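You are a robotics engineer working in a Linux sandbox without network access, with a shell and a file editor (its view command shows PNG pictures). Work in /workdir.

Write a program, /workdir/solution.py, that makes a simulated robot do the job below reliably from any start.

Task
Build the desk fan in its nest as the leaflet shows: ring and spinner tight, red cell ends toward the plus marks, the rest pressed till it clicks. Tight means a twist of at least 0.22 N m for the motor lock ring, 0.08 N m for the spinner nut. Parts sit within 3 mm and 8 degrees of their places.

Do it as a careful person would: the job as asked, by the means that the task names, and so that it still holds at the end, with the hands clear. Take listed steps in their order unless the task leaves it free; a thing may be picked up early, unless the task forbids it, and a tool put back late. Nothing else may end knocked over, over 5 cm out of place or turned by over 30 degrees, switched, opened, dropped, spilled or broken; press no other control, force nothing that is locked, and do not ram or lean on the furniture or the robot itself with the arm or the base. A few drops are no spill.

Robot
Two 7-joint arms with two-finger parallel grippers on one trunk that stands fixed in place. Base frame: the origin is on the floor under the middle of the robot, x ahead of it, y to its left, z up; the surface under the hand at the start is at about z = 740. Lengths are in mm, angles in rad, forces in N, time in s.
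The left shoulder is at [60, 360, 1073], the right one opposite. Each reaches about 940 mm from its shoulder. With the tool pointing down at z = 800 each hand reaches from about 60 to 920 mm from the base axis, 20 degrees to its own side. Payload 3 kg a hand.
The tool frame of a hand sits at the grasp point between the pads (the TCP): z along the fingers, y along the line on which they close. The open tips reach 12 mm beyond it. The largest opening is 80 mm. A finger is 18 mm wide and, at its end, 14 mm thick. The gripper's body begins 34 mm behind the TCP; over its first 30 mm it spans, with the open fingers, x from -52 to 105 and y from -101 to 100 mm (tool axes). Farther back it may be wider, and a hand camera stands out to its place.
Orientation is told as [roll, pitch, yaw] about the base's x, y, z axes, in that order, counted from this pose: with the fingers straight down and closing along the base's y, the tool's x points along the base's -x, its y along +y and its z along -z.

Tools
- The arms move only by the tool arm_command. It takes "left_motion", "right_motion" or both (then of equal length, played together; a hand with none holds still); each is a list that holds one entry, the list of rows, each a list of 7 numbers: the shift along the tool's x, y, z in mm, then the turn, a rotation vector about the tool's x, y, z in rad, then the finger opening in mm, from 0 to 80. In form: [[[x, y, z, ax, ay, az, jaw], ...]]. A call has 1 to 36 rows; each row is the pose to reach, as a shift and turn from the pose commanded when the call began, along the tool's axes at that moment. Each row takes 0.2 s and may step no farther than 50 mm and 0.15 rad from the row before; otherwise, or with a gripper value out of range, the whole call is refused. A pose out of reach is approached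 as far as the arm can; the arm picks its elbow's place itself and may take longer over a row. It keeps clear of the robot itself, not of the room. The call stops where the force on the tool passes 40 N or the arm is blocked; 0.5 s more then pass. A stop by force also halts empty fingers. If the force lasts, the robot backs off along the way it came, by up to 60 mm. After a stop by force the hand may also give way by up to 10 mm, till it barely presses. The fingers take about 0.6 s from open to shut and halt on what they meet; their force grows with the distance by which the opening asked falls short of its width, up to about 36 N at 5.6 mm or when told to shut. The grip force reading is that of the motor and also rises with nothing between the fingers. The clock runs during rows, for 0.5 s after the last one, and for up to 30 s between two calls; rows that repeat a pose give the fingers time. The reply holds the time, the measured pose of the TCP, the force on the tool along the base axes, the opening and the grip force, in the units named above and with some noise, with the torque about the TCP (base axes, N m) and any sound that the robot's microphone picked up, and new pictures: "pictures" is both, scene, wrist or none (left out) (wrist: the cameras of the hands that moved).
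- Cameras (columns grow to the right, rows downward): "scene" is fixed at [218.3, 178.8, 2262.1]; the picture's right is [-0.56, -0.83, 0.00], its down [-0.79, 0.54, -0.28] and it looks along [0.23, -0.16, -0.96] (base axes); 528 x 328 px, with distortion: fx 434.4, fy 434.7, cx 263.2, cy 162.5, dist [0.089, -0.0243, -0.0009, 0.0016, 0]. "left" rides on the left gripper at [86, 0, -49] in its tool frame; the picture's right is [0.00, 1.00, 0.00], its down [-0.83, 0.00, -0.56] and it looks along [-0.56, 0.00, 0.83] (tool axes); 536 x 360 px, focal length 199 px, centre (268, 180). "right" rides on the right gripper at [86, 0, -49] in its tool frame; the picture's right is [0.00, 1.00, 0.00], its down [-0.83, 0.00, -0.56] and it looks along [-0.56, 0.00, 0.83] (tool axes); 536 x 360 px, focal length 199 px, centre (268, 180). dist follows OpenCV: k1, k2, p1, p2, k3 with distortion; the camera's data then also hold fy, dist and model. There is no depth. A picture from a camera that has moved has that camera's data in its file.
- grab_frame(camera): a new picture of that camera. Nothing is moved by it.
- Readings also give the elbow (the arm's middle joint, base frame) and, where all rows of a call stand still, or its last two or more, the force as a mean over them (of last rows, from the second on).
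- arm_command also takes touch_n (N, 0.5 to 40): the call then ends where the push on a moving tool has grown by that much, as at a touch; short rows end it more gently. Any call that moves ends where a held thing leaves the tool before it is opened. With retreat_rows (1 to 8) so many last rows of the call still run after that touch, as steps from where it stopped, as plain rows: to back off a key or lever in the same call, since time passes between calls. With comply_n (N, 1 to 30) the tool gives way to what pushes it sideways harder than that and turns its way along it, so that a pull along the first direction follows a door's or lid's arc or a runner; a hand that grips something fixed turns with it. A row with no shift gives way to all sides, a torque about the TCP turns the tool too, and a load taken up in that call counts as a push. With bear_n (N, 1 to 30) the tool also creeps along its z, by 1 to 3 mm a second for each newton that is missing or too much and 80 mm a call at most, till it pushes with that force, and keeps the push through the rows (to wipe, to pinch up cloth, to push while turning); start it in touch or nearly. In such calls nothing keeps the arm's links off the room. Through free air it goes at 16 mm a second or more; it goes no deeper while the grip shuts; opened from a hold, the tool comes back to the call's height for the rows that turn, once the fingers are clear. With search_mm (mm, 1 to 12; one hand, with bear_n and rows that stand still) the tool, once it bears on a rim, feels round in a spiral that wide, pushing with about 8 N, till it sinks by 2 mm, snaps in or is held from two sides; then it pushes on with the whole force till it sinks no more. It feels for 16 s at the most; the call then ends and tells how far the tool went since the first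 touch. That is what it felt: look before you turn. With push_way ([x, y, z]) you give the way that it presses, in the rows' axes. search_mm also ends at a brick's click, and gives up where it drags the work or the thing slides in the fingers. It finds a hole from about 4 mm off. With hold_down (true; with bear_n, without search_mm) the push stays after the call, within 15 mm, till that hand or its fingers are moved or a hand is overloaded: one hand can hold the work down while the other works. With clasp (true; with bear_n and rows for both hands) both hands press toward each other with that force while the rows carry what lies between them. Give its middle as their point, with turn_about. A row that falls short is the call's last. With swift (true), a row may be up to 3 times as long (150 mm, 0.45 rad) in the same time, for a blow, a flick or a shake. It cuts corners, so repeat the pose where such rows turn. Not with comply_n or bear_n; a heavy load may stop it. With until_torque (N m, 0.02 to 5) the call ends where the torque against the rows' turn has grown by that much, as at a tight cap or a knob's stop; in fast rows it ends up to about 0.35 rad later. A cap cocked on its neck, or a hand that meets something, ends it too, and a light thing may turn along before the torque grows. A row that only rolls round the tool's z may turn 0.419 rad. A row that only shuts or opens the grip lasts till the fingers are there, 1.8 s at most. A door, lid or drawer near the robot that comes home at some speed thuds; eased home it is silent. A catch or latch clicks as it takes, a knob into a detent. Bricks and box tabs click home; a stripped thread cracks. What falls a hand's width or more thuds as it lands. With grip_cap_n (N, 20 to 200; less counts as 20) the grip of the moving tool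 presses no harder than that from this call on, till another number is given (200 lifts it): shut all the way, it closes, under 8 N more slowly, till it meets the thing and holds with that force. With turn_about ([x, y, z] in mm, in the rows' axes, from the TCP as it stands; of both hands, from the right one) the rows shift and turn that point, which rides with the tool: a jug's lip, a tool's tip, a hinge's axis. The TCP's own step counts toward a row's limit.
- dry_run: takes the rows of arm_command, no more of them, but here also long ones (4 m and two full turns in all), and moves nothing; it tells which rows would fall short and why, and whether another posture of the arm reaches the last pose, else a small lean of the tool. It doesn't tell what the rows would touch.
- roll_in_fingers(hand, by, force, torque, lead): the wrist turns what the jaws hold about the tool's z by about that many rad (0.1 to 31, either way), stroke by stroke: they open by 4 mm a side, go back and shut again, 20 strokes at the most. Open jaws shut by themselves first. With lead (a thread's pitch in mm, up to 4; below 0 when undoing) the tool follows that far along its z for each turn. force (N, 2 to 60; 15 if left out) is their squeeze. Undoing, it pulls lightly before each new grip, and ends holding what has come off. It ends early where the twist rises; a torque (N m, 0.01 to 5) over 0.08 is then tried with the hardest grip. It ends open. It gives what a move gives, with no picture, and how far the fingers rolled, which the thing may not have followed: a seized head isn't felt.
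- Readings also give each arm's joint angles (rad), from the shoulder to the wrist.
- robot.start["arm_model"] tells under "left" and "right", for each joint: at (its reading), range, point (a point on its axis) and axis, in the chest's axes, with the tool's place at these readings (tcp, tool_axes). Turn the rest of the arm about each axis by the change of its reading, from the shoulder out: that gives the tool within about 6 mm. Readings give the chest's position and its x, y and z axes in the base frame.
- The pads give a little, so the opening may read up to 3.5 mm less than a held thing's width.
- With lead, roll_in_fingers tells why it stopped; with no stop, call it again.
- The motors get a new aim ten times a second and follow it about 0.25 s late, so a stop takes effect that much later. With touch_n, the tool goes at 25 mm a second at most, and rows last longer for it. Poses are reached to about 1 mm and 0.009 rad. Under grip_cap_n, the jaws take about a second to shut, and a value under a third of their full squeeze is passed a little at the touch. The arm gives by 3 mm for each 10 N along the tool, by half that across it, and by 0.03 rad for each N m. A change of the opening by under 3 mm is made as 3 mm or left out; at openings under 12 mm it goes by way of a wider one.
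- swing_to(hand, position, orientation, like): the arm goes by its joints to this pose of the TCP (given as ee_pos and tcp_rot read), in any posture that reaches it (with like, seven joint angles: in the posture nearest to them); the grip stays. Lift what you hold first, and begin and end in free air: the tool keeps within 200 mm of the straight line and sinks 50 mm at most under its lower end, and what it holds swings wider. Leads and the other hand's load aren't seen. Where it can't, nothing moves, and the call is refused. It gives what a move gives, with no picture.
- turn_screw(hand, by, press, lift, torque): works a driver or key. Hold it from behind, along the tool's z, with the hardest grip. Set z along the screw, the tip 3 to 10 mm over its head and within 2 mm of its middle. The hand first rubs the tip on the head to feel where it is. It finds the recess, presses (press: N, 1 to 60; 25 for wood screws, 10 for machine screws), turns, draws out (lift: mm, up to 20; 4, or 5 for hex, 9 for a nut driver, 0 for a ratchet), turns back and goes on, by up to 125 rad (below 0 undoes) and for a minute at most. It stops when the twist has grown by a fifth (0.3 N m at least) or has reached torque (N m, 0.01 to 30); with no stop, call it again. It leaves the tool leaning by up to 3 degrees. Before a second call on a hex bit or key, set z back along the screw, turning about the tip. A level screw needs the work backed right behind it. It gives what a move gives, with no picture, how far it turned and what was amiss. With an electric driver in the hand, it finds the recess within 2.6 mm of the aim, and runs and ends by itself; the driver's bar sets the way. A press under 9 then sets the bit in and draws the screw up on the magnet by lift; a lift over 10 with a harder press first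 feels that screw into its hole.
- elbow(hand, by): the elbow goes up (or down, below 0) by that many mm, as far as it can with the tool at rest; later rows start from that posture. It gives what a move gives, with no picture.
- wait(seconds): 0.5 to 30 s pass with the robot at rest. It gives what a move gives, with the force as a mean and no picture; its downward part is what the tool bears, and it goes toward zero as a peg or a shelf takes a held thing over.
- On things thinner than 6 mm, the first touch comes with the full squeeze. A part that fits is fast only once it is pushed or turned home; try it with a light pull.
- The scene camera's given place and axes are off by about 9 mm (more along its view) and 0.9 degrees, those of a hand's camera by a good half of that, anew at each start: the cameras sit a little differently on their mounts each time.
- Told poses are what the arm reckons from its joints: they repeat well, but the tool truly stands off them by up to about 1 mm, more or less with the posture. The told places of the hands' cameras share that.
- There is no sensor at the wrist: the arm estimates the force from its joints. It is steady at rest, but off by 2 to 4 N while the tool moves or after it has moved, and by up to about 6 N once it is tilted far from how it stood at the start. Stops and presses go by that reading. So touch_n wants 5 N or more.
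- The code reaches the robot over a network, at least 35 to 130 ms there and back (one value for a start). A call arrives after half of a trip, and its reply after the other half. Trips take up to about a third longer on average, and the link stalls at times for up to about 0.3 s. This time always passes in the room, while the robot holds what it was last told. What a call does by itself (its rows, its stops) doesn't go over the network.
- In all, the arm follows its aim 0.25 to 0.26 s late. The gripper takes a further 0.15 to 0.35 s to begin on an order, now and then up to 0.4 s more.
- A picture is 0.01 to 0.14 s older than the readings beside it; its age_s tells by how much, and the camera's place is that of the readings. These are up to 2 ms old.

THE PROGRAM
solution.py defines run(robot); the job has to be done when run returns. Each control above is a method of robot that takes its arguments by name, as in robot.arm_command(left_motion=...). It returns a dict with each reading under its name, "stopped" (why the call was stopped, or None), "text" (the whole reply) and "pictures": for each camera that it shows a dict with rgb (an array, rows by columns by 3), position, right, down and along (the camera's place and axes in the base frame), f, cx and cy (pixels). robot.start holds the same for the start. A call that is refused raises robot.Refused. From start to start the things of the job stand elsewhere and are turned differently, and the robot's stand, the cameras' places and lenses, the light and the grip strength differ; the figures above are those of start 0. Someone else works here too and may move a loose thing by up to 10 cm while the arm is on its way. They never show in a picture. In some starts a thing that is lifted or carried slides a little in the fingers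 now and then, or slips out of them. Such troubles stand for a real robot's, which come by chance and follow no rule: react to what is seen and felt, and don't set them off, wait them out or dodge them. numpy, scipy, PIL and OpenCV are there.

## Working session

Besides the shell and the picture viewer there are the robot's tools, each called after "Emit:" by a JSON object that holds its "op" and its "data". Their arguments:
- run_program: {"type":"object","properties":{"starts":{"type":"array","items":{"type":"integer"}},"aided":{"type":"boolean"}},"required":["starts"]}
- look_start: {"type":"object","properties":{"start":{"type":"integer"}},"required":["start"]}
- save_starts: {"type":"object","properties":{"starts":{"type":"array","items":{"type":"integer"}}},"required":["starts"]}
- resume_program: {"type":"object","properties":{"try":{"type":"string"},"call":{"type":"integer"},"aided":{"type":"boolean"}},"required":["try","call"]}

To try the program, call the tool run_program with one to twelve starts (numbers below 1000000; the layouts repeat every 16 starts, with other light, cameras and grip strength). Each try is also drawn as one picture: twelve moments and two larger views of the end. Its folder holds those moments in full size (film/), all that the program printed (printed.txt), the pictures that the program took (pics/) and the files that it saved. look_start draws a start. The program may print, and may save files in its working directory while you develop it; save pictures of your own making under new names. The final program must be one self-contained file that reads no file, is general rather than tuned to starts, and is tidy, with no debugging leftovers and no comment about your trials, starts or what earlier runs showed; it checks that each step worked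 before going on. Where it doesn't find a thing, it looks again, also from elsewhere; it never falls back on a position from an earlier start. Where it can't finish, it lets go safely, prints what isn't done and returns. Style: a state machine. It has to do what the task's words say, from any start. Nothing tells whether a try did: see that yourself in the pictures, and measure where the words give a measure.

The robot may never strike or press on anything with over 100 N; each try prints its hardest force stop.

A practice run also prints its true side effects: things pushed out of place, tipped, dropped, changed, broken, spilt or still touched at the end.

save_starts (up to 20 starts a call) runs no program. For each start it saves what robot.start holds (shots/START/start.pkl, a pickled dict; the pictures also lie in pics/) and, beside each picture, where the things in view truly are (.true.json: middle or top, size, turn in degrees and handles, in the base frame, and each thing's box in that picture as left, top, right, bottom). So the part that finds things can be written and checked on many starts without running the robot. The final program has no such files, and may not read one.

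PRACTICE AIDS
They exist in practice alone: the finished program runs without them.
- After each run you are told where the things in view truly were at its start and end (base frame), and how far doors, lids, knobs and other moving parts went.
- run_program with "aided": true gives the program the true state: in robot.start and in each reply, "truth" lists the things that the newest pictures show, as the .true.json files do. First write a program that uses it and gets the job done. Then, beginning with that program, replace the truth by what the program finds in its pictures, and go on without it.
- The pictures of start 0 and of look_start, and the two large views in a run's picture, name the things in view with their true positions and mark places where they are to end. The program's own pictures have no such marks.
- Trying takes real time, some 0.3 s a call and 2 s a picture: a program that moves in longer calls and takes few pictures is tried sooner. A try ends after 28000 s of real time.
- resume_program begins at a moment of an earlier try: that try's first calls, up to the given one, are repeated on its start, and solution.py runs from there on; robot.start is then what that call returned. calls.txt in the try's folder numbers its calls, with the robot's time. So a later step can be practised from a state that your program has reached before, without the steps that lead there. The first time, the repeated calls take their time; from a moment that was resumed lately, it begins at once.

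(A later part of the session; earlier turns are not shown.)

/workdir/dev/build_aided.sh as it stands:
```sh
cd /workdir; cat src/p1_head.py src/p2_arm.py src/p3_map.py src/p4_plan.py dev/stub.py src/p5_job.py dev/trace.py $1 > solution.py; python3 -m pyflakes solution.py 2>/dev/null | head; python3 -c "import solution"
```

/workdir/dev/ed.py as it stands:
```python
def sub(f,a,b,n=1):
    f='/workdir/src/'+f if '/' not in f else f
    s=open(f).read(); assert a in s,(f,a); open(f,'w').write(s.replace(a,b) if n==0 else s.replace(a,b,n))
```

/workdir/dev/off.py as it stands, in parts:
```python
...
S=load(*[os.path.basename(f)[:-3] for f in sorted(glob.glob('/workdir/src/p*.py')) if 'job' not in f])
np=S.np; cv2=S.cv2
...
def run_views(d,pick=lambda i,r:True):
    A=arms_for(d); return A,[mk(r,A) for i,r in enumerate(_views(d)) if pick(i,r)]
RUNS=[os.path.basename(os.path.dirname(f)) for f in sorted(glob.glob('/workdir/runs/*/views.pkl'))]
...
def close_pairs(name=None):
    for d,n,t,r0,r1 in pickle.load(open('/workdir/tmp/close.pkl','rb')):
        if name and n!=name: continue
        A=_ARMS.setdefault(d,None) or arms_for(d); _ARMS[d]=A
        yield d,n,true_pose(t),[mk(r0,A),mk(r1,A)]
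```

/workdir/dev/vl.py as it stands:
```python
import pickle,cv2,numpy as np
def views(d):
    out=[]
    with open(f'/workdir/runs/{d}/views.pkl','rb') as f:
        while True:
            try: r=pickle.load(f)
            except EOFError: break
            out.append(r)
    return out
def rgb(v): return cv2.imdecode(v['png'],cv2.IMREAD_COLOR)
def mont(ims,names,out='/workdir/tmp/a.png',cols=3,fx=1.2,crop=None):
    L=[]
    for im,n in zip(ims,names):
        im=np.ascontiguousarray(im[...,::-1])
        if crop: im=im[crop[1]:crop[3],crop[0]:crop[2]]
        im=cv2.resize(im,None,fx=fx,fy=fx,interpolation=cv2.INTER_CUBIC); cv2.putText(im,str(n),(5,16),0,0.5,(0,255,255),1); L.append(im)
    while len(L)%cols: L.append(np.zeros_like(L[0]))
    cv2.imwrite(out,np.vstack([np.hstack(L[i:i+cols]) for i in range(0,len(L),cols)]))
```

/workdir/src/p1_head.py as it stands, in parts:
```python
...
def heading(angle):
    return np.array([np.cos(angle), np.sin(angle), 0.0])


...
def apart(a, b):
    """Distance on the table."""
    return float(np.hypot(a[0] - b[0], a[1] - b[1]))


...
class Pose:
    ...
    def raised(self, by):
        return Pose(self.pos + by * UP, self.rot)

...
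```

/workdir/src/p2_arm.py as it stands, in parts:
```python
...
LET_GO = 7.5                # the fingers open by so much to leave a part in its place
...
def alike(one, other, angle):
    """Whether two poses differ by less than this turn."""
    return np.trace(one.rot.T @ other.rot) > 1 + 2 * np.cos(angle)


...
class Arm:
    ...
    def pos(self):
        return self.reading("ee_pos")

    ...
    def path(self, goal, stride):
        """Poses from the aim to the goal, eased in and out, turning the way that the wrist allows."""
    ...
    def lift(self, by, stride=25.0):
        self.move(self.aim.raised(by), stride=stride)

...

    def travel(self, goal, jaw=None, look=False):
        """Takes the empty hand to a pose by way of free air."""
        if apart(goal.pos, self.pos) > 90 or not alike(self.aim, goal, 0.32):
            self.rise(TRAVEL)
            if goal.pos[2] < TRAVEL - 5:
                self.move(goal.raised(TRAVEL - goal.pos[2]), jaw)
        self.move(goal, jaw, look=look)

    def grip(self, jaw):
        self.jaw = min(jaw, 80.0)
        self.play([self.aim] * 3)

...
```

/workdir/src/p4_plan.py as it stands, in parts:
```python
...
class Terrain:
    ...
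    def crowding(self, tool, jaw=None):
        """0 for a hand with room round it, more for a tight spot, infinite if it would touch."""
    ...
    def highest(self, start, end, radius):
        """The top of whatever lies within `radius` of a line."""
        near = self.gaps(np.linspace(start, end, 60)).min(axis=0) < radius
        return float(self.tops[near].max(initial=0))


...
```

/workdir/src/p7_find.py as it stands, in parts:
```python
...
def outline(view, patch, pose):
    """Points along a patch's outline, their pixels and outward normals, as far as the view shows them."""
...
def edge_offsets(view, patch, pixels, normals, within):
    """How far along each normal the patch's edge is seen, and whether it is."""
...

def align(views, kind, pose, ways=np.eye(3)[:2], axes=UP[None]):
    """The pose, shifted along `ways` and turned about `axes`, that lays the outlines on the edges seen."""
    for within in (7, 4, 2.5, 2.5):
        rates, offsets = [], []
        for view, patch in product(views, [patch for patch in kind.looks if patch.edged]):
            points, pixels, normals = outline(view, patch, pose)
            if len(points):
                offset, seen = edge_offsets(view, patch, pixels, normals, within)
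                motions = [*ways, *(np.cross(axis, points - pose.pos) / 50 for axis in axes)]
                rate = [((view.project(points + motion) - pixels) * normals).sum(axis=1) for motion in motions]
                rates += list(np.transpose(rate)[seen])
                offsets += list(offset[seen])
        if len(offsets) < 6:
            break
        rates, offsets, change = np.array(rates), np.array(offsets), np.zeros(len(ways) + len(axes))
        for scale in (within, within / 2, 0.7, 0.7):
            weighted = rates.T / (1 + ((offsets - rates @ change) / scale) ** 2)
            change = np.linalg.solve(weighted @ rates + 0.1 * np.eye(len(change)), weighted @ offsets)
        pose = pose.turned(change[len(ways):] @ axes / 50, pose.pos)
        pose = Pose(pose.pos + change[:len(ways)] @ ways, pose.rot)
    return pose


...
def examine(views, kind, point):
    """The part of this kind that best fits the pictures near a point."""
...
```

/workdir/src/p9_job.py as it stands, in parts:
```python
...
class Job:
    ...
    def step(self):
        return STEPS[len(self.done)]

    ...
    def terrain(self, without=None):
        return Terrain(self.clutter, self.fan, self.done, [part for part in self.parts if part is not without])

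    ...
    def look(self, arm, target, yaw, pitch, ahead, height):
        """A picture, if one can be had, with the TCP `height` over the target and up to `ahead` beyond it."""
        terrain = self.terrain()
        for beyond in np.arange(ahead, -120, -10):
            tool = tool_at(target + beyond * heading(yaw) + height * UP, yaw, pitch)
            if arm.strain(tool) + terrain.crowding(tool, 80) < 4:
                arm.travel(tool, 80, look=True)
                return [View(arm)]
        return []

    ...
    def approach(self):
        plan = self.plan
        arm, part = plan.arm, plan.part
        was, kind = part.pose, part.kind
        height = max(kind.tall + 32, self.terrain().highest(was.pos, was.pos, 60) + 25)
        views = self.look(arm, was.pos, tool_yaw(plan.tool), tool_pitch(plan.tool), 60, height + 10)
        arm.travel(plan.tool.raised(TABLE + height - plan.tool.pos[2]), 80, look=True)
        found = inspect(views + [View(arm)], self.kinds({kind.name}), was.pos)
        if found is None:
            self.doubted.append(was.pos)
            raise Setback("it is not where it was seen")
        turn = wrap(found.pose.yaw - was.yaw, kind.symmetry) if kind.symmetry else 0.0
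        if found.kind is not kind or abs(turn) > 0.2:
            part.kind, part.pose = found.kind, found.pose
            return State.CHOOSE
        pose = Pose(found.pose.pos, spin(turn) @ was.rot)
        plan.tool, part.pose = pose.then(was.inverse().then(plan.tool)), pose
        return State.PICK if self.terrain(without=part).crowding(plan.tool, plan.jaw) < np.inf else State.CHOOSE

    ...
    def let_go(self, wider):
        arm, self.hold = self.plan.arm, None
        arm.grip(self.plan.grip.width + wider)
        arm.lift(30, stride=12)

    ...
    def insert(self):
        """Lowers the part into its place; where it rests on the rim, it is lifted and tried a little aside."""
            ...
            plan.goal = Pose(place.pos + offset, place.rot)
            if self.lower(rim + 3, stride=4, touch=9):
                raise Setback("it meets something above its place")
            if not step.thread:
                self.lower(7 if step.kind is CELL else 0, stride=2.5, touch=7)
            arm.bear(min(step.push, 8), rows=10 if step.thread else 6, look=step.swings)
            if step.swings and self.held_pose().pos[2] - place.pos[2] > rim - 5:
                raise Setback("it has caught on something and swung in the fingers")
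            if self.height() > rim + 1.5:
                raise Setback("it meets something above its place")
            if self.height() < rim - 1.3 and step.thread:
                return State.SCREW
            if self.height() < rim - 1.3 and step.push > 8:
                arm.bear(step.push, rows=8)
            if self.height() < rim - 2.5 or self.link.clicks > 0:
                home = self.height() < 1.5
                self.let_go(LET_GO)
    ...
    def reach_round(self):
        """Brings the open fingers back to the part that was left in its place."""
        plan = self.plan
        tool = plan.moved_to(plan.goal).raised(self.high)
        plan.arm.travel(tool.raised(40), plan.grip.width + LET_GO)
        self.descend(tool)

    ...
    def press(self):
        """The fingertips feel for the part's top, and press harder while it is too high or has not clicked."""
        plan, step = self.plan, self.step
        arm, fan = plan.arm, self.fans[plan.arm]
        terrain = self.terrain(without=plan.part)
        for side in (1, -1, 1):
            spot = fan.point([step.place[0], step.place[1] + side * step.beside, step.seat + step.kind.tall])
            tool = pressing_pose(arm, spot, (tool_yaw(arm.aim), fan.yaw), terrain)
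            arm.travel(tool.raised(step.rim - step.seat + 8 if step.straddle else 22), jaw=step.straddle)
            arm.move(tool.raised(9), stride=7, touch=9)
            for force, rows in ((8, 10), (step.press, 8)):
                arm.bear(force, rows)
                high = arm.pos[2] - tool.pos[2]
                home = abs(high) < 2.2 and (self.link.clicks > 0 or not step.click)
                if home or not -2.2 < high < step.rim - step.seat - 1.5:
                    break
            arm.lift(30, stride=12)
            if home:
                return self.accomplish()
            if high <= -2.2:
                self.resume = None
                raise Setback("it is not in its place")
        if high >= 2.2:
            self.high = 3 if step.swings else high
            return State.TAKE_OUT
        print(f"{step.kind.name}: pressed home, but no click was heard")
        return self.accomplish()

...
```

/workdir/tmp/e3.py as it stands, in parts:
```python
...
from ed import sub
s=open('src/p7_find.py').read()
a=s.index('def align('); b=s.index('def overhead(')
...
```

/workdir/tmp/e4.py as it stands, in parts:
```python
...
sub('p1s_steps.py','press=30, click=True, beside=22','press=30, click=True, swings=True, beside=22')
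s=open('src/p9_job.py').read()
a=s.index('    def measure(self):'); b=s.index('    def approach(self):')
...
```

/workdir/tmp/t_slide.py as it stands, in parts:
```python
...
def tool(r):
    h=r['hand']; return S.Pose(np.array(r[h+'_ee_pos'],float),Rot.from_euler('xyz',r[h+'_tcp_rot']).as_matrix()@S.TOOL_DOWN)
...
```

```bash
cd /workdir && python3 - <<'E'
import sys; sys.path.insert(0,'dev')
from ed import sub
A='src/p2_arm.py'; J='src/p9_job.py'
sub(A,'''    def travel(self, goal, jaw=None, look=False):
        """Takes the empty hand to a pose by way of free air."""
        if apart(goal.pos, self.pos) > 90 or not alike(self.aim, goal, 0.32):
''','''    def travel(self, goal, jaw, terrain, look=False):
        """Takes the empty hand to a pose, by way of free air unless it is near and the way is clear."""
        if (apart(goal.pos, self.pos) > 90 or not alike(self.aim, goal, 0.32)
                or any(terrain.crowding(*stance) > 2 for stance in product(self.path(goal, 10), (self.jaw, jaw)))):
''')
sub(J,'arm.travel(tool, 80, look=True)','arm.travel(tool, 80, terrain, look=True)')
sub(J,'''        height = max(kind.tall + 32, self.terrain().highest(was.pos, was.pos, 60) + 25)''','''        terrain = self.terrain()
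        height = max(kind.tall + 32, terrain.highest(was.pos, was.pos, 60) + 25)''')
sub(J,'plan.tool.pos[2]), 80, look=True)','plan.tool.pos[2]), 80, terrain, look=True)')
sub(J,'plan.arm.travel(tool.raised(40), plan.grip.width + LET_GO)','plan.arm.travel(tool.raised(40), plan.grip.width + LET_GO, self.terrain(without=plan.part))')
sub(J,'else 22), jaw=step.straddle)','else 22), step.straddle, terrain)')
sub(J,'''        arm.grip(self.plan.grip.width + wider)
        arm.lift(30, stride=12)''','''        arm.grip(self.plan.grip.width + wider)
        arm.lift(max(30, self.plan.part.kind.tall - self.plan.grip.tip + 10), stride=12)''')
E
cat > tmp/t_ft.py <<'E'
import re,glob,numpy as np,sys
sys.path.insert(0,'dev')
from vl import views
for f in sorted(glob.glob('runs/01[6-9]*/trace.txt')+glob.glob('runs/02*/trace.txt')):
    L=open(f).read().split('\n'); d=f[5:-10]
    P=lambda l:np.array(eval(re.search(r' p=(\[.*?\])',l).group(1)))
    V=views(d); print(d)
    for nm in ('speed_board','foot_cover','speed_knob'):
        for i,l in enumerate(L):
            if f'measure:{nm}' in l and 'pictures' in l and L[i+1].startswith('# fan'):
                r=[r for r in V if r['ncall']==int(l.split()[0])][0]
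                t={t['name'][-5:]:(t['centre'][:2],t['yaw']) for t in r['truth'] if t['name'][-5:] in(' body','board','cover') and abs(t['centre'][1]-P(l)[1])<110}
                ins=[]
                for m in L[i:]:
                    if f'insert:{nm}' in m and 'bear_n' in m: ins.append(m)
                    if 'SETBACK' in m or 'press:' in m: break
                print('  ',nm[-5:],L[i+1][6:],'in at',P(ins[-1])[:2] if ins else None,len(ins),t)
E
python3 tmp/t_ft.py | cut -c1-220
```

```text
016_start14
   board right [683.07  28.32] -0.0065 goal [559.08  29.13] in at [560.2  29.6] 2 {' body': ([648.0, 29.0], -90.0)}
   cover left [685.62  28.88] -0.0042 goal [561.62  29.4 ] in at [560.8 -40. ] 1 {'board': ([561.0, 30.0], -90.0), ' body': ([648.0, 29.0], -90.0)}
   cover left [685.5   29.85] -0.0042 goal [561.5   30.37] in at [561.5 -40.8] 1 {'board': ([561.0, 31.0], -90.0), ' body': ([648.0, 30.0], -90.0)}
   cover left [685.26  30.12] -0.0042 goal [561.27  30.64] in at [561.5 -38.5] 1 {'board': ([561.0, 31.0], -90.0), ' body': ([648.0, 30.0], -90.0)}
016_start19
   board right [735.97 -18.51] 0.0037 goal [611.97 -18.97] in at [611.3 -19.4] 6 {' body': ([698.0, -19.0], -90.0)}
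   cover left [735.83 -17.06] 0.0054 goal [611.83 -17.73] in at [612.1 -86.3] 1 {'board': ([612.0, -19.0], 90.0), ' body': ([698.0, -19.0], -90.0)}
   _knob left [735.19 -17.94] 0.0054 goal [611.19 -18.62] in at [612.3 -19.3] 2 {'board': ([612.0, -19.0], 90.0), 'cover': ([612.0, -20.0], -90.0), ' body': ([699.0, -20.0], -90.0)}
016_start22
016_start29
   board right [733.06  77.67] -0.0061 goal [609.06  78.42] in at [608.9  79.5] 4 {' body': ([698.0, 80.0], -90.0)}
   cover left [735.07  79.47] -0.0076 goal [611.07  80.42] in at [611.2  12.2] 1 {'board': ([611.0, 81.0], -91.0), ' body': ([698.0, 80.0], -90.0)}
   _knob left [734.83  78.01] -0.0076 goal [610.84  78.95] in at [612.1  79.7] 2 {'board': ([612.0, 81.0], -91.0), 'cover': ([612.0, 80.0], -90.0), ' body': ([699.0, 80.0], -90.0)}
018_start14
   board right [684.85  28.15] -0.0017 goal [560.85  28.36] in at [561.6  28.7] 2 {' body': ([649.0, 29.0], -90.0)}
   cover left [686.28  29.43] -0.0012 goal [561.88  29.58] in at [561.8 -38.8] 1 {'board': ([562.0, 29.0], -90.0), ' body': ([649.0, 29.0], -90.0)}
   _knob left [685.91  29.03] -0.0012 goal [561.91  29.17] in at [562.8  28.8] 2 {'board': ([562.0, 29.0], -90.0), 'cover': ([562.0, 29.0], -90.0), ' body': ([649.0, 29.0], -90.0)}
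018_start16
   board right [686.59  27.56] -0.0033 goal [562.59  27.97] in at [561.7  29.3] 6 {' body': ([649.0, 30.0], -90.0)}
   cover left [686.72  28.9 ] -0.0019 goal [562.32  29.13] in at [561.7 -40.2] 1 {'board': ([562.0, 30.0], -90.0), ' body': ([649.0, 30.0], -90.0)}
   _knob left [686.36  29.34] -0.0019 goal [562.36  29.57] in at [563.6  28.7] 2 {'board': ([562.0, 30.0], -90.0), 'cover': ([562.0, 30.0], -90.0), ' body': ([649.0, 30.0], -90.0)}
018_start17
   board left [635.38 130.18] -0.0051 goal [511.39 130.81] in at [511.6 130.6] 2 {' body': ([598.0, 130.0], -90.0)}
   cover left [636.05 129.88] -0.0051 goal [511.65 130.52] in at [511.2  61.4] 1 {'board': ([512.0, 130.0], -90.0), ' body': ([599.0, 130.0], -90.0)}
   _knob left [635.94 128.98] -0.0051 goal [511.94 129.61] in at [512.9 129.6] 2 {'board': ([512.0, 129.0], -90.0), 'cover': ([511.0, 129.0], 90.0), ' body': ([598.0, 130.0], -90.0)}
018_start18
   board right [635.56  80.9 ] -0.0021 goal [511.56  81.16] in at [511.   82.4] 3 {' body': ([599.0, 79.0], -90.0)}
   board right [635.67  80.9 ] -0.0021 goal [511.67  81.16] in at [510.9  80.2] 5 {' body': ([599.0, 79.0], -90.0)}
   cover left [633.37  80.97] -0.0012 goal [508.97  81.12] in at [509.4  13.6] 1 {'board': ([510.0, 80.0], -90.0), ' body': ([597.0, 80.0], -90.0)}
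   _knob left [634.73  79.55] -0.0012 goal [510.73  79.69] in at [511.2  79.3] 2 {'board': ([511.0, 80.0], -90.0), 'cover': ([512.0, 79.0], -90.0), ' body': ([599.0, 79.0], -90.0)}
018_start20
   board right [586.58 -21.7 ] -0.0035 goal [462.59 -21.27] in at [462.9 -20.9] 2 {' body': ([549.0, -21.0], -90.0)}
   cover left [586.83 -21.15] -0.002 goal [462.43 -20.9 ] in at [462.2 -89.3] 1 {'board': ([462.0, -21.0], 90.0), ' body': ([549.0, -21.0], -90.0)}
   _knob right [587.25 -21.42] -0.0035 goal [463.25 -20.99] in at [462.9 -20.4] 2 {'board': ([462.0, -21.0], 90.0), 'cover': ([462.0, -21.0], 90.0), ' body': ([549.0, -21.0], -90.0)}
018_start21
   board right [732.41  79.65] -0.006 goal [608.41  80.39] in at [609.4  80.9] 2 {' body': ([698.0, 79.0], -90.0)}
   cover left [734.71  79.43] -0.01 goal [610.32  80.68] in at [610.1  13.2] 1 {'board': ([612.0, 81.0], 90.0), ' body': ([698.0, 80.0], -90.0)}
   _knob left [734.63  79.17] -0.01 goal [610.63  80.41] in at [611.9  80.1] 2 {'board': ([611.0, 81.0], 89.0), 'cover': ([611.0, 80.0], -90.0), ' body': ([698.0, 80.0], -90.0)}
018_start22
   board left [535.65 130.7 ] -0.004 goal [411.65 131.19] in at [411.5 130.8] 2 {' body': ([499.0, 129.0], -90.0)}
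   cover left [535.38 130.57] -0.004 goal [410.98 131.07] in at [411.6  62.4] 1 {'board': ([412.0, 130.0], -90.0), ' body': ([498.0, 130.0], -90.0)}
   _knob right [535.93 131.01] -0.0062 goal [411.94 131.78] in at [412.1 131.4] 7 {'board': ([412.0, 130.0], -90.0), 'cover': ([411.0, 130.0], 90.0), ' body': ([498.0, 130.0], -90.0)}
018_start23
   board right [683.4  178.12] -0.0098 goal [559.41 179.34] in at [559.4 180.1] 2 {' body': ([648.0, 179.0], -90.0)}
   cover left [684.86 178.33] -0.0096 goal [560.46 179.52] in at [560.9 110.7] 1 {'board': ([561.0, 180.0], -91.0), ' body': ([648.0, 179.0], -90.0)}
   _knob left [685.32 177.39] -0.0096 goal [561.33 178.58] in at [561.7 179.1] 6 {'board': ([561.0, 180.0], -91.0), 'cover': ([561.0, 180.0], -90.0), ' body': ([648.0, 179.0], -90.0)}
```

```bash
cd /workdir && python3 - <<'E'
import sys; sys.path.insert(0,'dev')
from ed import sub
sub('src/p9_job.py','if self.height() > rim + 1.5:','if self.height() > rim + 2.5:')
E
cat tmp/t_fall.py; ls tmp/*.py; python3 - <<'E'
import sys; sys.path.insert(0,'/workdir/dev')
from off import *
from vl import views
for d in RUNS:
    V=views(d); f={}
    for r in V:
        for t in r.get('truth',[]):
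            if t.get('tilt',0)>20 and t['foot_top_z'][0]<748 and 'leaflet' not in t['name'] and 'cell' not in t['name']: f.setdefault((t['name'],t['tilt']),0); f[(t['name'],t['tilt'])]+=1
    if f: print(d,f)
E
```

```text
import sys; sys.path.insert(0,'dev')
from off import *
ims=[];names=[]
only=sys.argv[1:]
for d in RUNS:
    if not d.startswith('013'): continue
    A,V=run_views(d,lambda i,r:r['tag'].startswith(('dropped','approach')))
    groups={}
    for v in V: groups.setdefault(v.tag,[]).append(v)
    for tag,vs in groups.items():
        name=tag.split(':')[1].replace('_',' '); ks=[k for k in S.KINDS if k.name==name]
        if len(ks)<2 or len(vs)<2 or only and not any(o in name for o in only): continue
        vs=vs[-2:]
        ts=[t for t in vs[-1].truth if t['name']==name]
        if not ts: continue
        t=min(ts,key=lambda t:S.apart(t['centre'],vs[-1].tool.pos))
        if S.apart(t['centre'],vs[-1].tool.pos)>40: continue
        near=np.array([*t['centre'][:2],740.])+[2,-1,0]
        P=[S.inspect(vs,[k],near) for k in ks]; ev=[p.evidence if p else 0 for p in P]
        best=ks[int(np.argmax(ev))].fallen if max(ev)>0 else None
        if t['tilt']>20 or best!=0 or sorted(ev)[-1]-sorted(ev)[-2]<0.15: print(d[4:],tag[:4],name,t['tilt'],np.round(ev,2),'' if best==round(t['tilt']/90) else 'WRONG')
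        if only and (t['tilt']>20 or best!=0):
            for v in vs: ims.append(overlay(v,ks[0],S.Pose(near,np.eye(3)),size=200) if 0 else cv2.resize((255*(cv2.getRectSubPix(v.rgb.astype(np.uint8),(56,56),tuple(map(float,v.project(near+[-2,1,7]))))/255.)**0.7).astype(np.uint8),(200,200),interpolation=cv2.INTER_CUBIC)); names.append(f"{d[9:]} {t['tilt']} b{best}")
if ims: mont(ims[:36],names,cols=6,fx=1)
tmp/cal.py
tmp/e1.py
tmp/e2.py
tmp/e3.py
tmp/e4.py
tmp/exp_settle.py
tmp/hand.py
tmp/lay.py
tmp/mkclose.py
tmp/o.py
tmp/o2.py
tmp/o3.py
tmp/o4.py
tmp/p5.py
tmp/plantest.py
tmp/t_cal.py
tmp/t_cand.py
tmp/t_cap.py
tmp/t_col.py
tmp/t_col2.py
tmp/t_cov.py
tmp/t_cv2.py
tmp/t_cv3.py
tmp/t_delta.py
tmp/t_drop.py
tmp/t_ev.py
tmp/t_fall.py
tmp/t_fit.py
tmp/t_ft.py
tmp/t_lab.py
tmp/t_lay.py
tmp/t_m.py
tmp/t_map.py
tmp/t_p7.py
tmp/t_plan.py
tmp/t_ref.py
tmp/t_sh.py
tmp/t_slide.py
tmp/t_slide2.py
tmp/t_stress.py
tmp/t_sv.py
tmp/t_thr.py
tmp/t_top.py
tmp/t_white.py
013_start13 {('fan motor', 90): 55}
013_start14 {('retaining cap', 180): 39, ('speed knob', 180): 11}
013_start15 {('fan motor', 90): 71, ('spinner nut', 180): 53, ('front guard', 168): 47, ('retaining cap', 180): 29, ('centre cap', 180): 35, ('speed knob', 180): 11}
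013_start4 {('centre cap', 180): 31}
013_start6 {('spinner nut', 90): 53}
013_start7 {('fan motor', 90): 65, ('spinner nut', 180): 47, ('centre cap', 180): 29, ('speed knob', 180): 11}
013_start9 {('fan motor', 90): 70, ('motor lock ring', 180): 64, ('spinner nut', 180): 52, ('retaining cap', 180): 40, ('centre cap', 180): 35, ('speed board', 121): 23, ('speed knob', 180): 11}
014_start7 {('retaining cap', 180): 12}
```

```bash
cd /workdir && sed -n '/^class DevJob/,$p' runs/013_start9/solution.py | tail -60 | cut -c1-220; cat tmp/t_drop.py | head -30; (time python3 tmp/t_fall.py cap knob motor board) 2>&1 | tail -40
```

```text
    setattr(DevJob,name,g)
for st in State: _wrapstate(st.name.lower())
def run(robot):
    global JOB
    JOB=DevJob(robot)
    try: JOB.run()
    except Exception: print(traceback.format_exc()[-900:])
    print('clock',JOB.link.reply['clock'],'calls',JOB.ncall)
def run(robot):
    global JOB
    JOB=J=DevJob(robot); n=int(os.getcwd().split('start')[-1]); rng=np.random.default_rng(n)
    J.tag=lambda: J.state+':'+J.what
    J.what='x'
    try:
        J.survey(); J.calibrate()
        L,R=J.arms
        if n==2:
            J.state='hand'
            L.park(); R.park()
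            L.move(tool_at([560,170,1040],-PI/2,-0.75))
            for yaw in (0,PI/2,PI/4,2.6):
                R.move(tool_at([560,-110,960],yaw)); o=J.link.reply
                L.move(L.aim,look=True); J.sight.view(L)
            L.park(); R.park()
        for kind in KINDS:
            J.what=kind.name.replace(' ','_')
            try:
                part=[p for p in J.parts if p.kind is kind][0]
                ps=picks(J.arms,part,J.terrain(without=part),False)
                if not ps: continue
                J.plan=plan=ps[0]; plan.goal=part.pose; arm=J.use(plan.arm)
                if J.approach() is not State.PICK: continue
                J.pick(); J.state='drop'
                if n%2==0:
                    d=heading(rng.uniform(0,6.28))*rng.choice([0,25])
                    arm.lift(rng.uniform(45,95),stride=20)
                    a=arm.aim; arm.jaw=plan.grip.width+8; J.hold=None
                    try: arm.play([Pose(a.pos+d*k*0.5+UP*10*k,a.rot) for k in range(1,6)])
                    except Setback: pass
                else:
                    arm.lift(100,stride=20); a=arm.aim
                    arm.move(tool_at(a.pos,tool_yaw(a),1.35)); arm.lift(-25)
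                    J.hold=None; arm.grip(plan.grip.width+12); arm.lift(60); arm.move(tool_at(arm.aim.pos,tool_yaw(a)))
                arm.rise(TRAVEL); J.state='dropped'
                t=tool_at(at_height(part.pose.pos,TRAVEL)+40*heading(tool_yaw(a)),tool_yaw(a))
                if arm.strain(t)+J.terrain().crowding(t,80)==np.inf: t=arm.aim
                arm.move(t,jaw=80,look=True); v=J.sight.view(arm)
                c=[t for t in v['truth'] if t['name']==kind.name and apart(t['centre'],part.pose.pos)<130]
                if c:
                    t=min(c,key=lambda t:apart(t['centre'],part.pose.pos)); print(kind.name[-6:],t['tilt'],round(apart(t['centre'],part.pose.pos)),end='; ')
                    part.pose=Pose(at_height(t['centre'],TABLE),spin(np.radians(t['yaw'])))
                    for ahead,h in((60,75),(0,65)):
                        J.look(arm,part.pose.pos,tool_yaw(a),0,ahead,h+(30 if kind in(GUARD,MOTOR,PROPELLER,COVER) else 0))
                else: print(kind.name,'gone',end='; ')
            except Setback as e:
                print(kind.name,e,end='; '); J.hold=None; arm.grip(min(80,arm.opening+20)); arm.rise(TRAVEL)
        J.what='after'
        import io,contextlib
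        with contextlib.redirect_stdout(io.StringIO()): J.survey()
    except Exception: print(traceback.format_exc()[-600:])
import sys; sys.path.insert(0,'dev')
from off import *
from vl import views
for d in RUNS:
    if not d.startswith('013'): continue
    vs=views(d); out=[]; seen=None
    for i,r in enumerate(vs):
        st,name=(r['tag'].split(':')+[''])[:2]; name=name.replace('_',' ')
        if st!='dropped' or name==seen: continue
        seen=name
        ts=[t for t in r.get('truth',[]) if t['name']==name]
        out.append(f"{i}:{name[-6:]}"+str([t['tilt'] for t in ts]))
    print(d,*out)
start10 drop retaining cap 0 [0.62 0.7  0.33] WRONG
start12 appr retaining cap 0 [0.6  0.68 0.38] WRONG
start12 drop retaining cap 0 [0.74 0.8  0.52] WRONG
start13 drop fan motor 90 [0 0 0] WRONG
start14 appr retaining cap 0 [0.37 0.31 0.19] 
start14 drop speed knob 180 [0.75 0.33 1.49] 
start15 drop fan motor 90 [0 0 0] WRONG
start15 appr retaining cap 0 [0.6  0.62 0.39] WRONG
start15 drop centre cap 180 [0.1 0.  1.5] 
start15 appr speed knob 0 [0.46 0.43 0.2 ] 
start15 drop speed knob 180 [0.65 0.69 1.41] 
start4 drop retaining cap 0 [0.61 0.74 0.41] WRONG
start4 drop centre cap 180 [0.13 0.   1.5 ] 
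start6 appr retaining cap 0 [0.56 0.81 0.36] WRONG
start6 drop retaining cap 0 [0.6  0.67 0.39] WRONG
start7 drop fan motor 90 [0 0 0] WRONG
start7 drop retaining cap 0 [0.67 0.72 0.43] WRONG
start7 drop centre cap 180 [0.15 0.   1.5 ] 
start7 drop speed knob 180 [0.75 0.3  1.5 ] 
start9 drop fan motor 90 [0 0 0] WRONG
start9 drop motor lock ring 180 [0.66 0.   1.49] 
start9 drop retaining cap 0 [0.65 0.95 0.48] WRONG
start9 drop centre cap 180 [0.12 0.   1.42] 
start9 drop speed knob 180 [0.75 0.22 1.5 ] 

real	0m55.642s
user	0m55.137s
sys	0m0.467s
```

View /workdir/tmp/a.png

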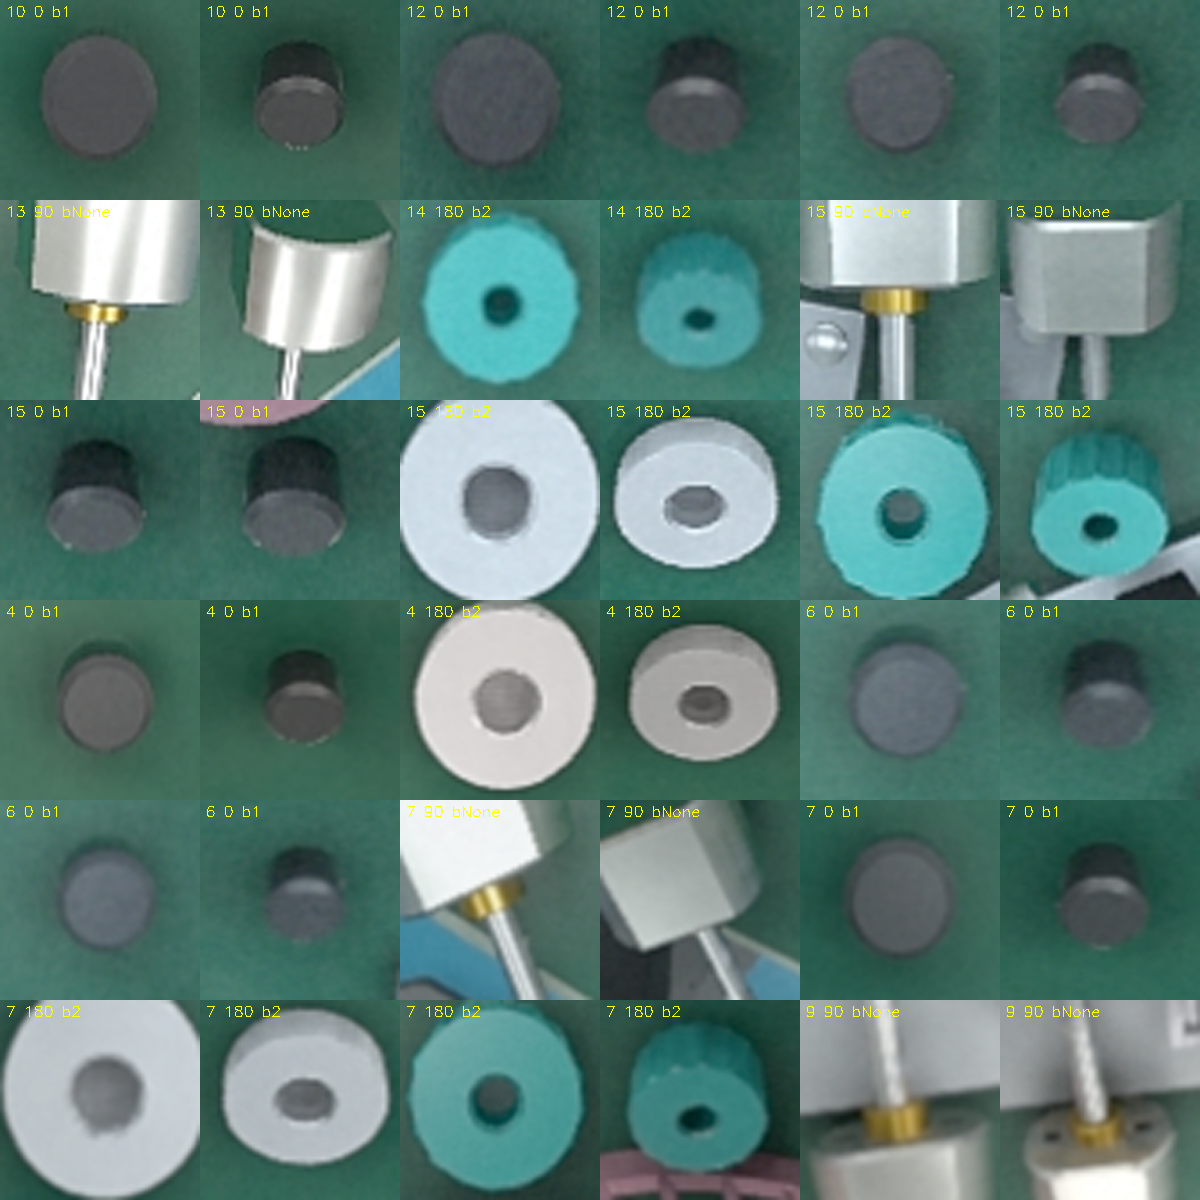

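```bash
cd /workdir && python3 - <<'E'
import sys; sys.path.insert(0,'dev')
from ed import sub
F='src/p7_find.py'
sub(F,'''def align(views''','''def snugness(views, part):
    """From 0 to 1, how much of a part's outline lies right on an edge."""
    key, hits = part.kind.looks[0], [0.0]
    for view in views:
        _, pixels, normals = outline(view, key, part.pose)
        if len(pixels):
            offsets, seen = edge_offsets(view, key, pixels, normals, 4)
            hits += list(seen * np.exp(-offsets ** 2))
    return float(np.mean(hits))


def align(views''')
E
cat > tmp/t_fall.py <<'E'
import sys; sys.path.insert(0,'dev')
from off import *
only=sys.argv[1:]
def cases():
  for d in RUNS:
    if not d.startswith('013'): continue
    A,V=run_views(d,lambda i,r:r['tag'].startswith(('dropped',)))
    groups={}
    for v in V: groups.setdefault(v.tag,[]).append(v)
    for tag,vs in groups.items():
        name=tag.split(':')[1].replace('_',' ')
        if len(vs)<2: continue
        vs=vs[-2:]
        ts=[t for t in vs[-1].truth if t['name']==name]
        if not ts: continue
        t=min(ts,key=lambda t:S.apart(t['centre'],vs[-1].tool.pos))
        if S.apart(t['centre'],vs[-1].tool.pos)>40 or t['tilt']<20: continue
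        yield d,name,np.array([*t['centre'][:2],740.]),t['tilt'],vs
  for d,n,tp,vs in close_pairs(): yield d,n,tp.pos,0,vs
M={}
for d,name,near,tilt,vs in cases():
    ks=[k for k in S.KINDS if k.name==name]
    if len(ks)<2 or only and not any(o in name for o in only): continue
    def best(k):
        if tilt==90 and 'motor' in name and 'ring' not in name: P=[S.examine(vs,k,near+16*S.heading(a)) for a in np.arange(8)*np.pi/4]
        else: P=[S.examine(vs,k,near+[2,-1,0]+o) for o in ([0,0,0],[-5,0,0],[0,5,0])]
        return max(P,key=lambda p:p.evidence+2*S.snugness(vs,p)*(p.evidence>0))
    P=[best(k) for k in ks]; ev=np.array([p.evidence for p in P]); sn=np.array([S.snugness(vs,p) for p in P])
    sc=ev+2*sn*(ev>0); right=np.array([k.fallen==round(tilt/90) for k in ks]); m=sc[right].max()-sc[~right].max()
    M.setdefault((name,tilt),[]).append(m)
    if tilt>20 or m<0.3: print(d[4:],name,tilt,np.round(ev,2),np.round(sn,2),round(m,2),'' if m>0 else 'WRONG',flush=True)
for k,m in M.items(): print(k,len(m),np.round(sorted(m)[:4],2))
E
(python3 tmp/t_fall.py "retaining" > tmp/o1.txt & python3 tmp/t_fall.py knob motor nut centre > tmp/o2.txt; wait); cat tmp/o1.txt tmp/o2.txt
```

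```text
start8 retaining cap 0 [0.66 1.   0.44] [0.59 0.35 0.54] 0.13 
start8 retaining cap 0 [0.73 0.6  0.54] [0.67 0.53 0.64] 0.26 
start1 retaining cap 0 [0.66 0.9  0.5 ] [0.66 0.4  0.64] 0.21 
start3 retaining cap 0 [0.52 0.83 0.35] [0.36 0.38 0.38] -0.36 WRONG
start3 retaining cap 0 [0.72 1.   0.53] [0.48 0.31 0.46] 0.06 
start3 retaining cap 0 [0.73 0.89 0.51] [0.47 0.35 0.49] 0.07 
start3 retaining cap 0 [0.54 0.24 0.29] [0.44 0.36 0.46] 0.21 
start8 retaining cap 0 [0.69 0.72 0.48] [0.65 0.49 0.6 ] 0.28 
start8 retaining cap 0 [0.56 0.23 0.38] [0.46 0.39 0.45] 0.2 
start8 retaining cap 0 [0.56 0.26 0.37] [0.39 0.36 0.43] 0.11 
start8 retaining cap 0 [0.62 0.78 0.4 ] [0.51 0.4  0.46] 0.05 
start12 retaining cap 0 [0.6  0.68 0.38] [0.44 0.3  0.45] 0.19 
start14 retaining cap 0 [0.32 0.31 0.14] [0.42 0.46 0.42] -0.07 WRONG
start2 retaining cap 0 [0.52 0.32 0.3 ] [0.48 0.36 0.45] 0.28 
start4 retaining cap 0 [0.54 0.37 0.3 ] [0.49 0.36 0.49] 0.22 
start6 retaining cap 0 [0.55 0.81 0.36] [0.43 0.31 0.41] -0.01 WRONG
start7 retaining cap 0 [0.59 0.   0.4 ] [0.45 0.27 0.42] 0.26 
start14 retaining cap 0 [0.22 0.69 0.14] [0.39 0.39 0.39] -0.49 WRONG
start14 retaining cap 0 [0.61 0.83 0.37] [0.56 0.44 0.5 ] 0.04 
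start14 retaining cap 0 [0.57 0.52 0.32] [0.46 0.37 0.44] 0.23 
start14 retaining cap 0 [0.6  0.57 0.37] [0.43 0.4  0.43] 0.08 
start14 retaining cap 0 [0.61 0.81 0.33] [0.43 0.34 0.44] -0.01 WRONG
start14 retaining cap 0 [0.59 0.76 0.33] [0.44 0.36 0.43] -0.01 WRONG
start14 retaining cap 0 [0.58 0.59 0.32] [0.49 0.4  0.46] 0.17 
start14 retaining cap 0 [0.63 0.55 0.37] [0.45 0.44 0.42] 0.1 
start11 retaining cap 0 [0.7  0.88 0.51] [0.48 0.39 0.47] 0.0 
start11 retaining cap 0 [0.48 0.21 0.26] [0.43 0.28 0.42] 0.23 
start11 retaining cap 0 [0.62 0.51 0.35] [0.43 0.34 0.41] 0.28 
start14 retaining cap 0 [0.31 0.82 0.09] [0.47 0.45 0.46] -0.47 WRONG
start14 retaining cap 0 [0.6  0.88 0.36] [0.51 0.36 0.46] 0.02 
start14 retaining cap 0 [0.65 0.77 0.42] [0.53 0.37 0.45] 0.2 
start14 retaining cap 0 [0.55 0.31 0.42] [0.41 0.33 0.42] 0.11 
start14 retaining cap 0 [0.53 0.64 0.34] [0.43 0.28 0.44] 0.18 
start5 retaining cap 0 [0.75 1.05 0.64] [0.55 0.38 0.57] 0.02 
start5 retaining cap 0 [0.5  0.77 0.24] [0.49 0.36 0.44] -0.0 WRONG
start5 retaining cap 0 [0.66 0.57 0.34] [0.51 0.41 0.43] 0.28 
start7 retaining cap 0 [0.6  0.54 0.35] [0.44 0.36 0.43] 0.22 
('retaining cap', 0) 59 [-0.49 -0.47 -0.36 -0.07]
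start13 fan motor 90 [0.   0.   0.75] [0.17 0.08 0.19] 1.13 
start14 speed knob 180 [0.75 0.33 1.49] [0.72 0.46 0.85] 1.0 
start15 fan motor 90 [0.   0.78 0.99] [0.24 0.31 0.22] 0.94 
start15 spinner nut 180 [0.6  0.14 1.47] [0.55 0.44 0.74] 1.25 
start15 centre cap 180 [0.1 0.  1.5] [0.71 0.18 0.9 ] 1.76 
start15 speed knob 180 [0.65 0.67 1.41] [0.7  0.44 0.76] 0.89 
start4 centre cap 180 [0.12 0.   1.5 ] [0.8  0.16 0.92] 1.63 
start6 spinner nut 90 [0.   0.59 0.  ] [0.21 0.62 0.2 ] 1.83 
start7 fan motor 90 [0. 0. 0.] [0.27 0.18 0.14] 0.0 WRONG
start7 spinner nut 180 [0.64 0.03 1.47] [0.49 0.22 0.72] 1.3 
start7 centre cap 180 [0.15 0.   1.5 ] [0.72 0.23 0.84] 1.59 
start7 speed knob 180 [0.75 0.24 1.5 ] [0.74 0.39 0.8 ] 0.88 
start9 fan motor 90 [0.03 0.3  0.15] [0.31 0.39 0.27] 0.44 
start9 motor lock ring 180 [0.66 0.   1.49] [0.64 0.17 0.62] 0.79 
start9 spinner nut 180 [0.66 0.13 1.48] [0.54 0.44 0.78] 1.3 
start9 centre cap 180 [0.12 0.   1.42] [0.58 0.21 0.82] 1.8 
start9 speed knob 180 [0.75 0.22 1.5 ] [0.6  0.49 0.78] 1.11 
start8 spinner nut 0 [0.73 0.02 0.52] [0.62 0.32 0.67] 0.11 
start0 spinner nut 0 [0.71 0.12 0.5 ] [0.64 0.34 0.72] 0.06 
start0 speed knob 0 [0.74 0.27 0.51] [0.72 0.27 0.7 ] 0.27 
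start1 spinner nut 0 [0.66 0.   0.45] [0.6  0.25 0.61] 0.19 
start1 speed knob 0 [0.69 0.12 0.47] [0.61 0.28 0.57] 0.3 
start11 spinner nut 0 [0.71 0.15 0.51] [0.61 0.2  0.59] 0.24 
start3 spinner nut 0 [0.73 0.15 0.5 ] [0.66 0.35 0.72] 0.11 
start8 spinner nut 0 [0.73 0.03 0.53] [0.62 0.33 0.71] 0.03 
start8 speed knob 0 [0.61 0.31 0.38] [0.54 0.31 0.52] 0.27 
start10 spinner nut 0 [0.65 0.08 0.5 ] [0.48 0.3  0.62] -0.13 WRONG
start12 speed knob 0 [0.7  0.12 0.49] [0.62 0.33 0.65] 0.15 
start13 spinner nut 0 [0.73 0.07 0.51] [0.63 0.26 0.74] -0.01 WRONG
start14 spinner nut 0 [0.7  0.16 0.5 ] [0.5  0.28 0.63] -0.05 WRONG
start14 speed knob 0 [0.75 0.23 0.52] [0.74 0.29 0.74] 0.24 
start15 spinner nut 0 [0.75 0.23 0.5 ] [0.64 0.26 0.65] 0.22 
start2 spinner nut 0 [0.75 0.19 0.51] [0.67 0.26 0.66] 0.27 
start4 spinner nut 0 [0.73 0.08 0.52] [0.7  0.36 0.75] 0.1 
start6 spinner nut 0 [0.63 0.36 0.53] [0.59 0.36 0.72] -0.16 WRONG
start6 speed knob 0 [0.73 0.2  0.46] [0.68 0.31 0.69] 0.24 
start7 speed knob 0 [0.59 0.14 0.4 ] [0.54 0.34 0.49] 0.29 
start9 speed knob 0 [0.75 0.22 0.52] [0.72 0.36 0.72] 0.22 
start14 spinner nut 0 [0.67 0.03 0.49] [0.51 0.34 0.75] -0.31 WRONG
start11 spinner nut 0 [0.67 0.01 0.51] [0.62 0.27 0.67] 0.06 
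start11 speed knob 0 [0.73 0.14 0.52] [0.65 0.29 0.68] 0.14 
start14 spinner nut 0 [0.69 0.17 0.49] [0.53 0.28 0.62] 0.01 
start5 speed knob 0 [0.74 0.22 0.49] [0.68 0.3  0.72] 0.17 
start7 spinner nut 0 [0.74 0.   0.5 ] [0.61 0.21 0.59] 0.29 
('fan motor', 90) 4 [0.   0.44 0.94 1.13]
('speed knob', 180) 4 [0.88 0.89 1.   1.11]
('spinner nut', 180) 3 [1.25 1.3  1.3 ]
('centre cap', 180) 4 [1.59 1.63 1.76 1.8 ]
('spinner nut', 90) 1 [1.83]
('motor lock ring', 180) 1 [0.79]
('fan motor', 0) 25 [0.74 0.8  1.37 1.58]
('motor lock ring', 0) 28 [0.81 0.81 0.81 0.85]
('spinner nut', 0) 24 [-0.31 -0.16 -0.13 -0.05]
('centre cap', 0) 17 [0.9  0.9  1.   1.04]
('speed knob', 0) 16 [0.14 0.15 0.17 0.22]
```

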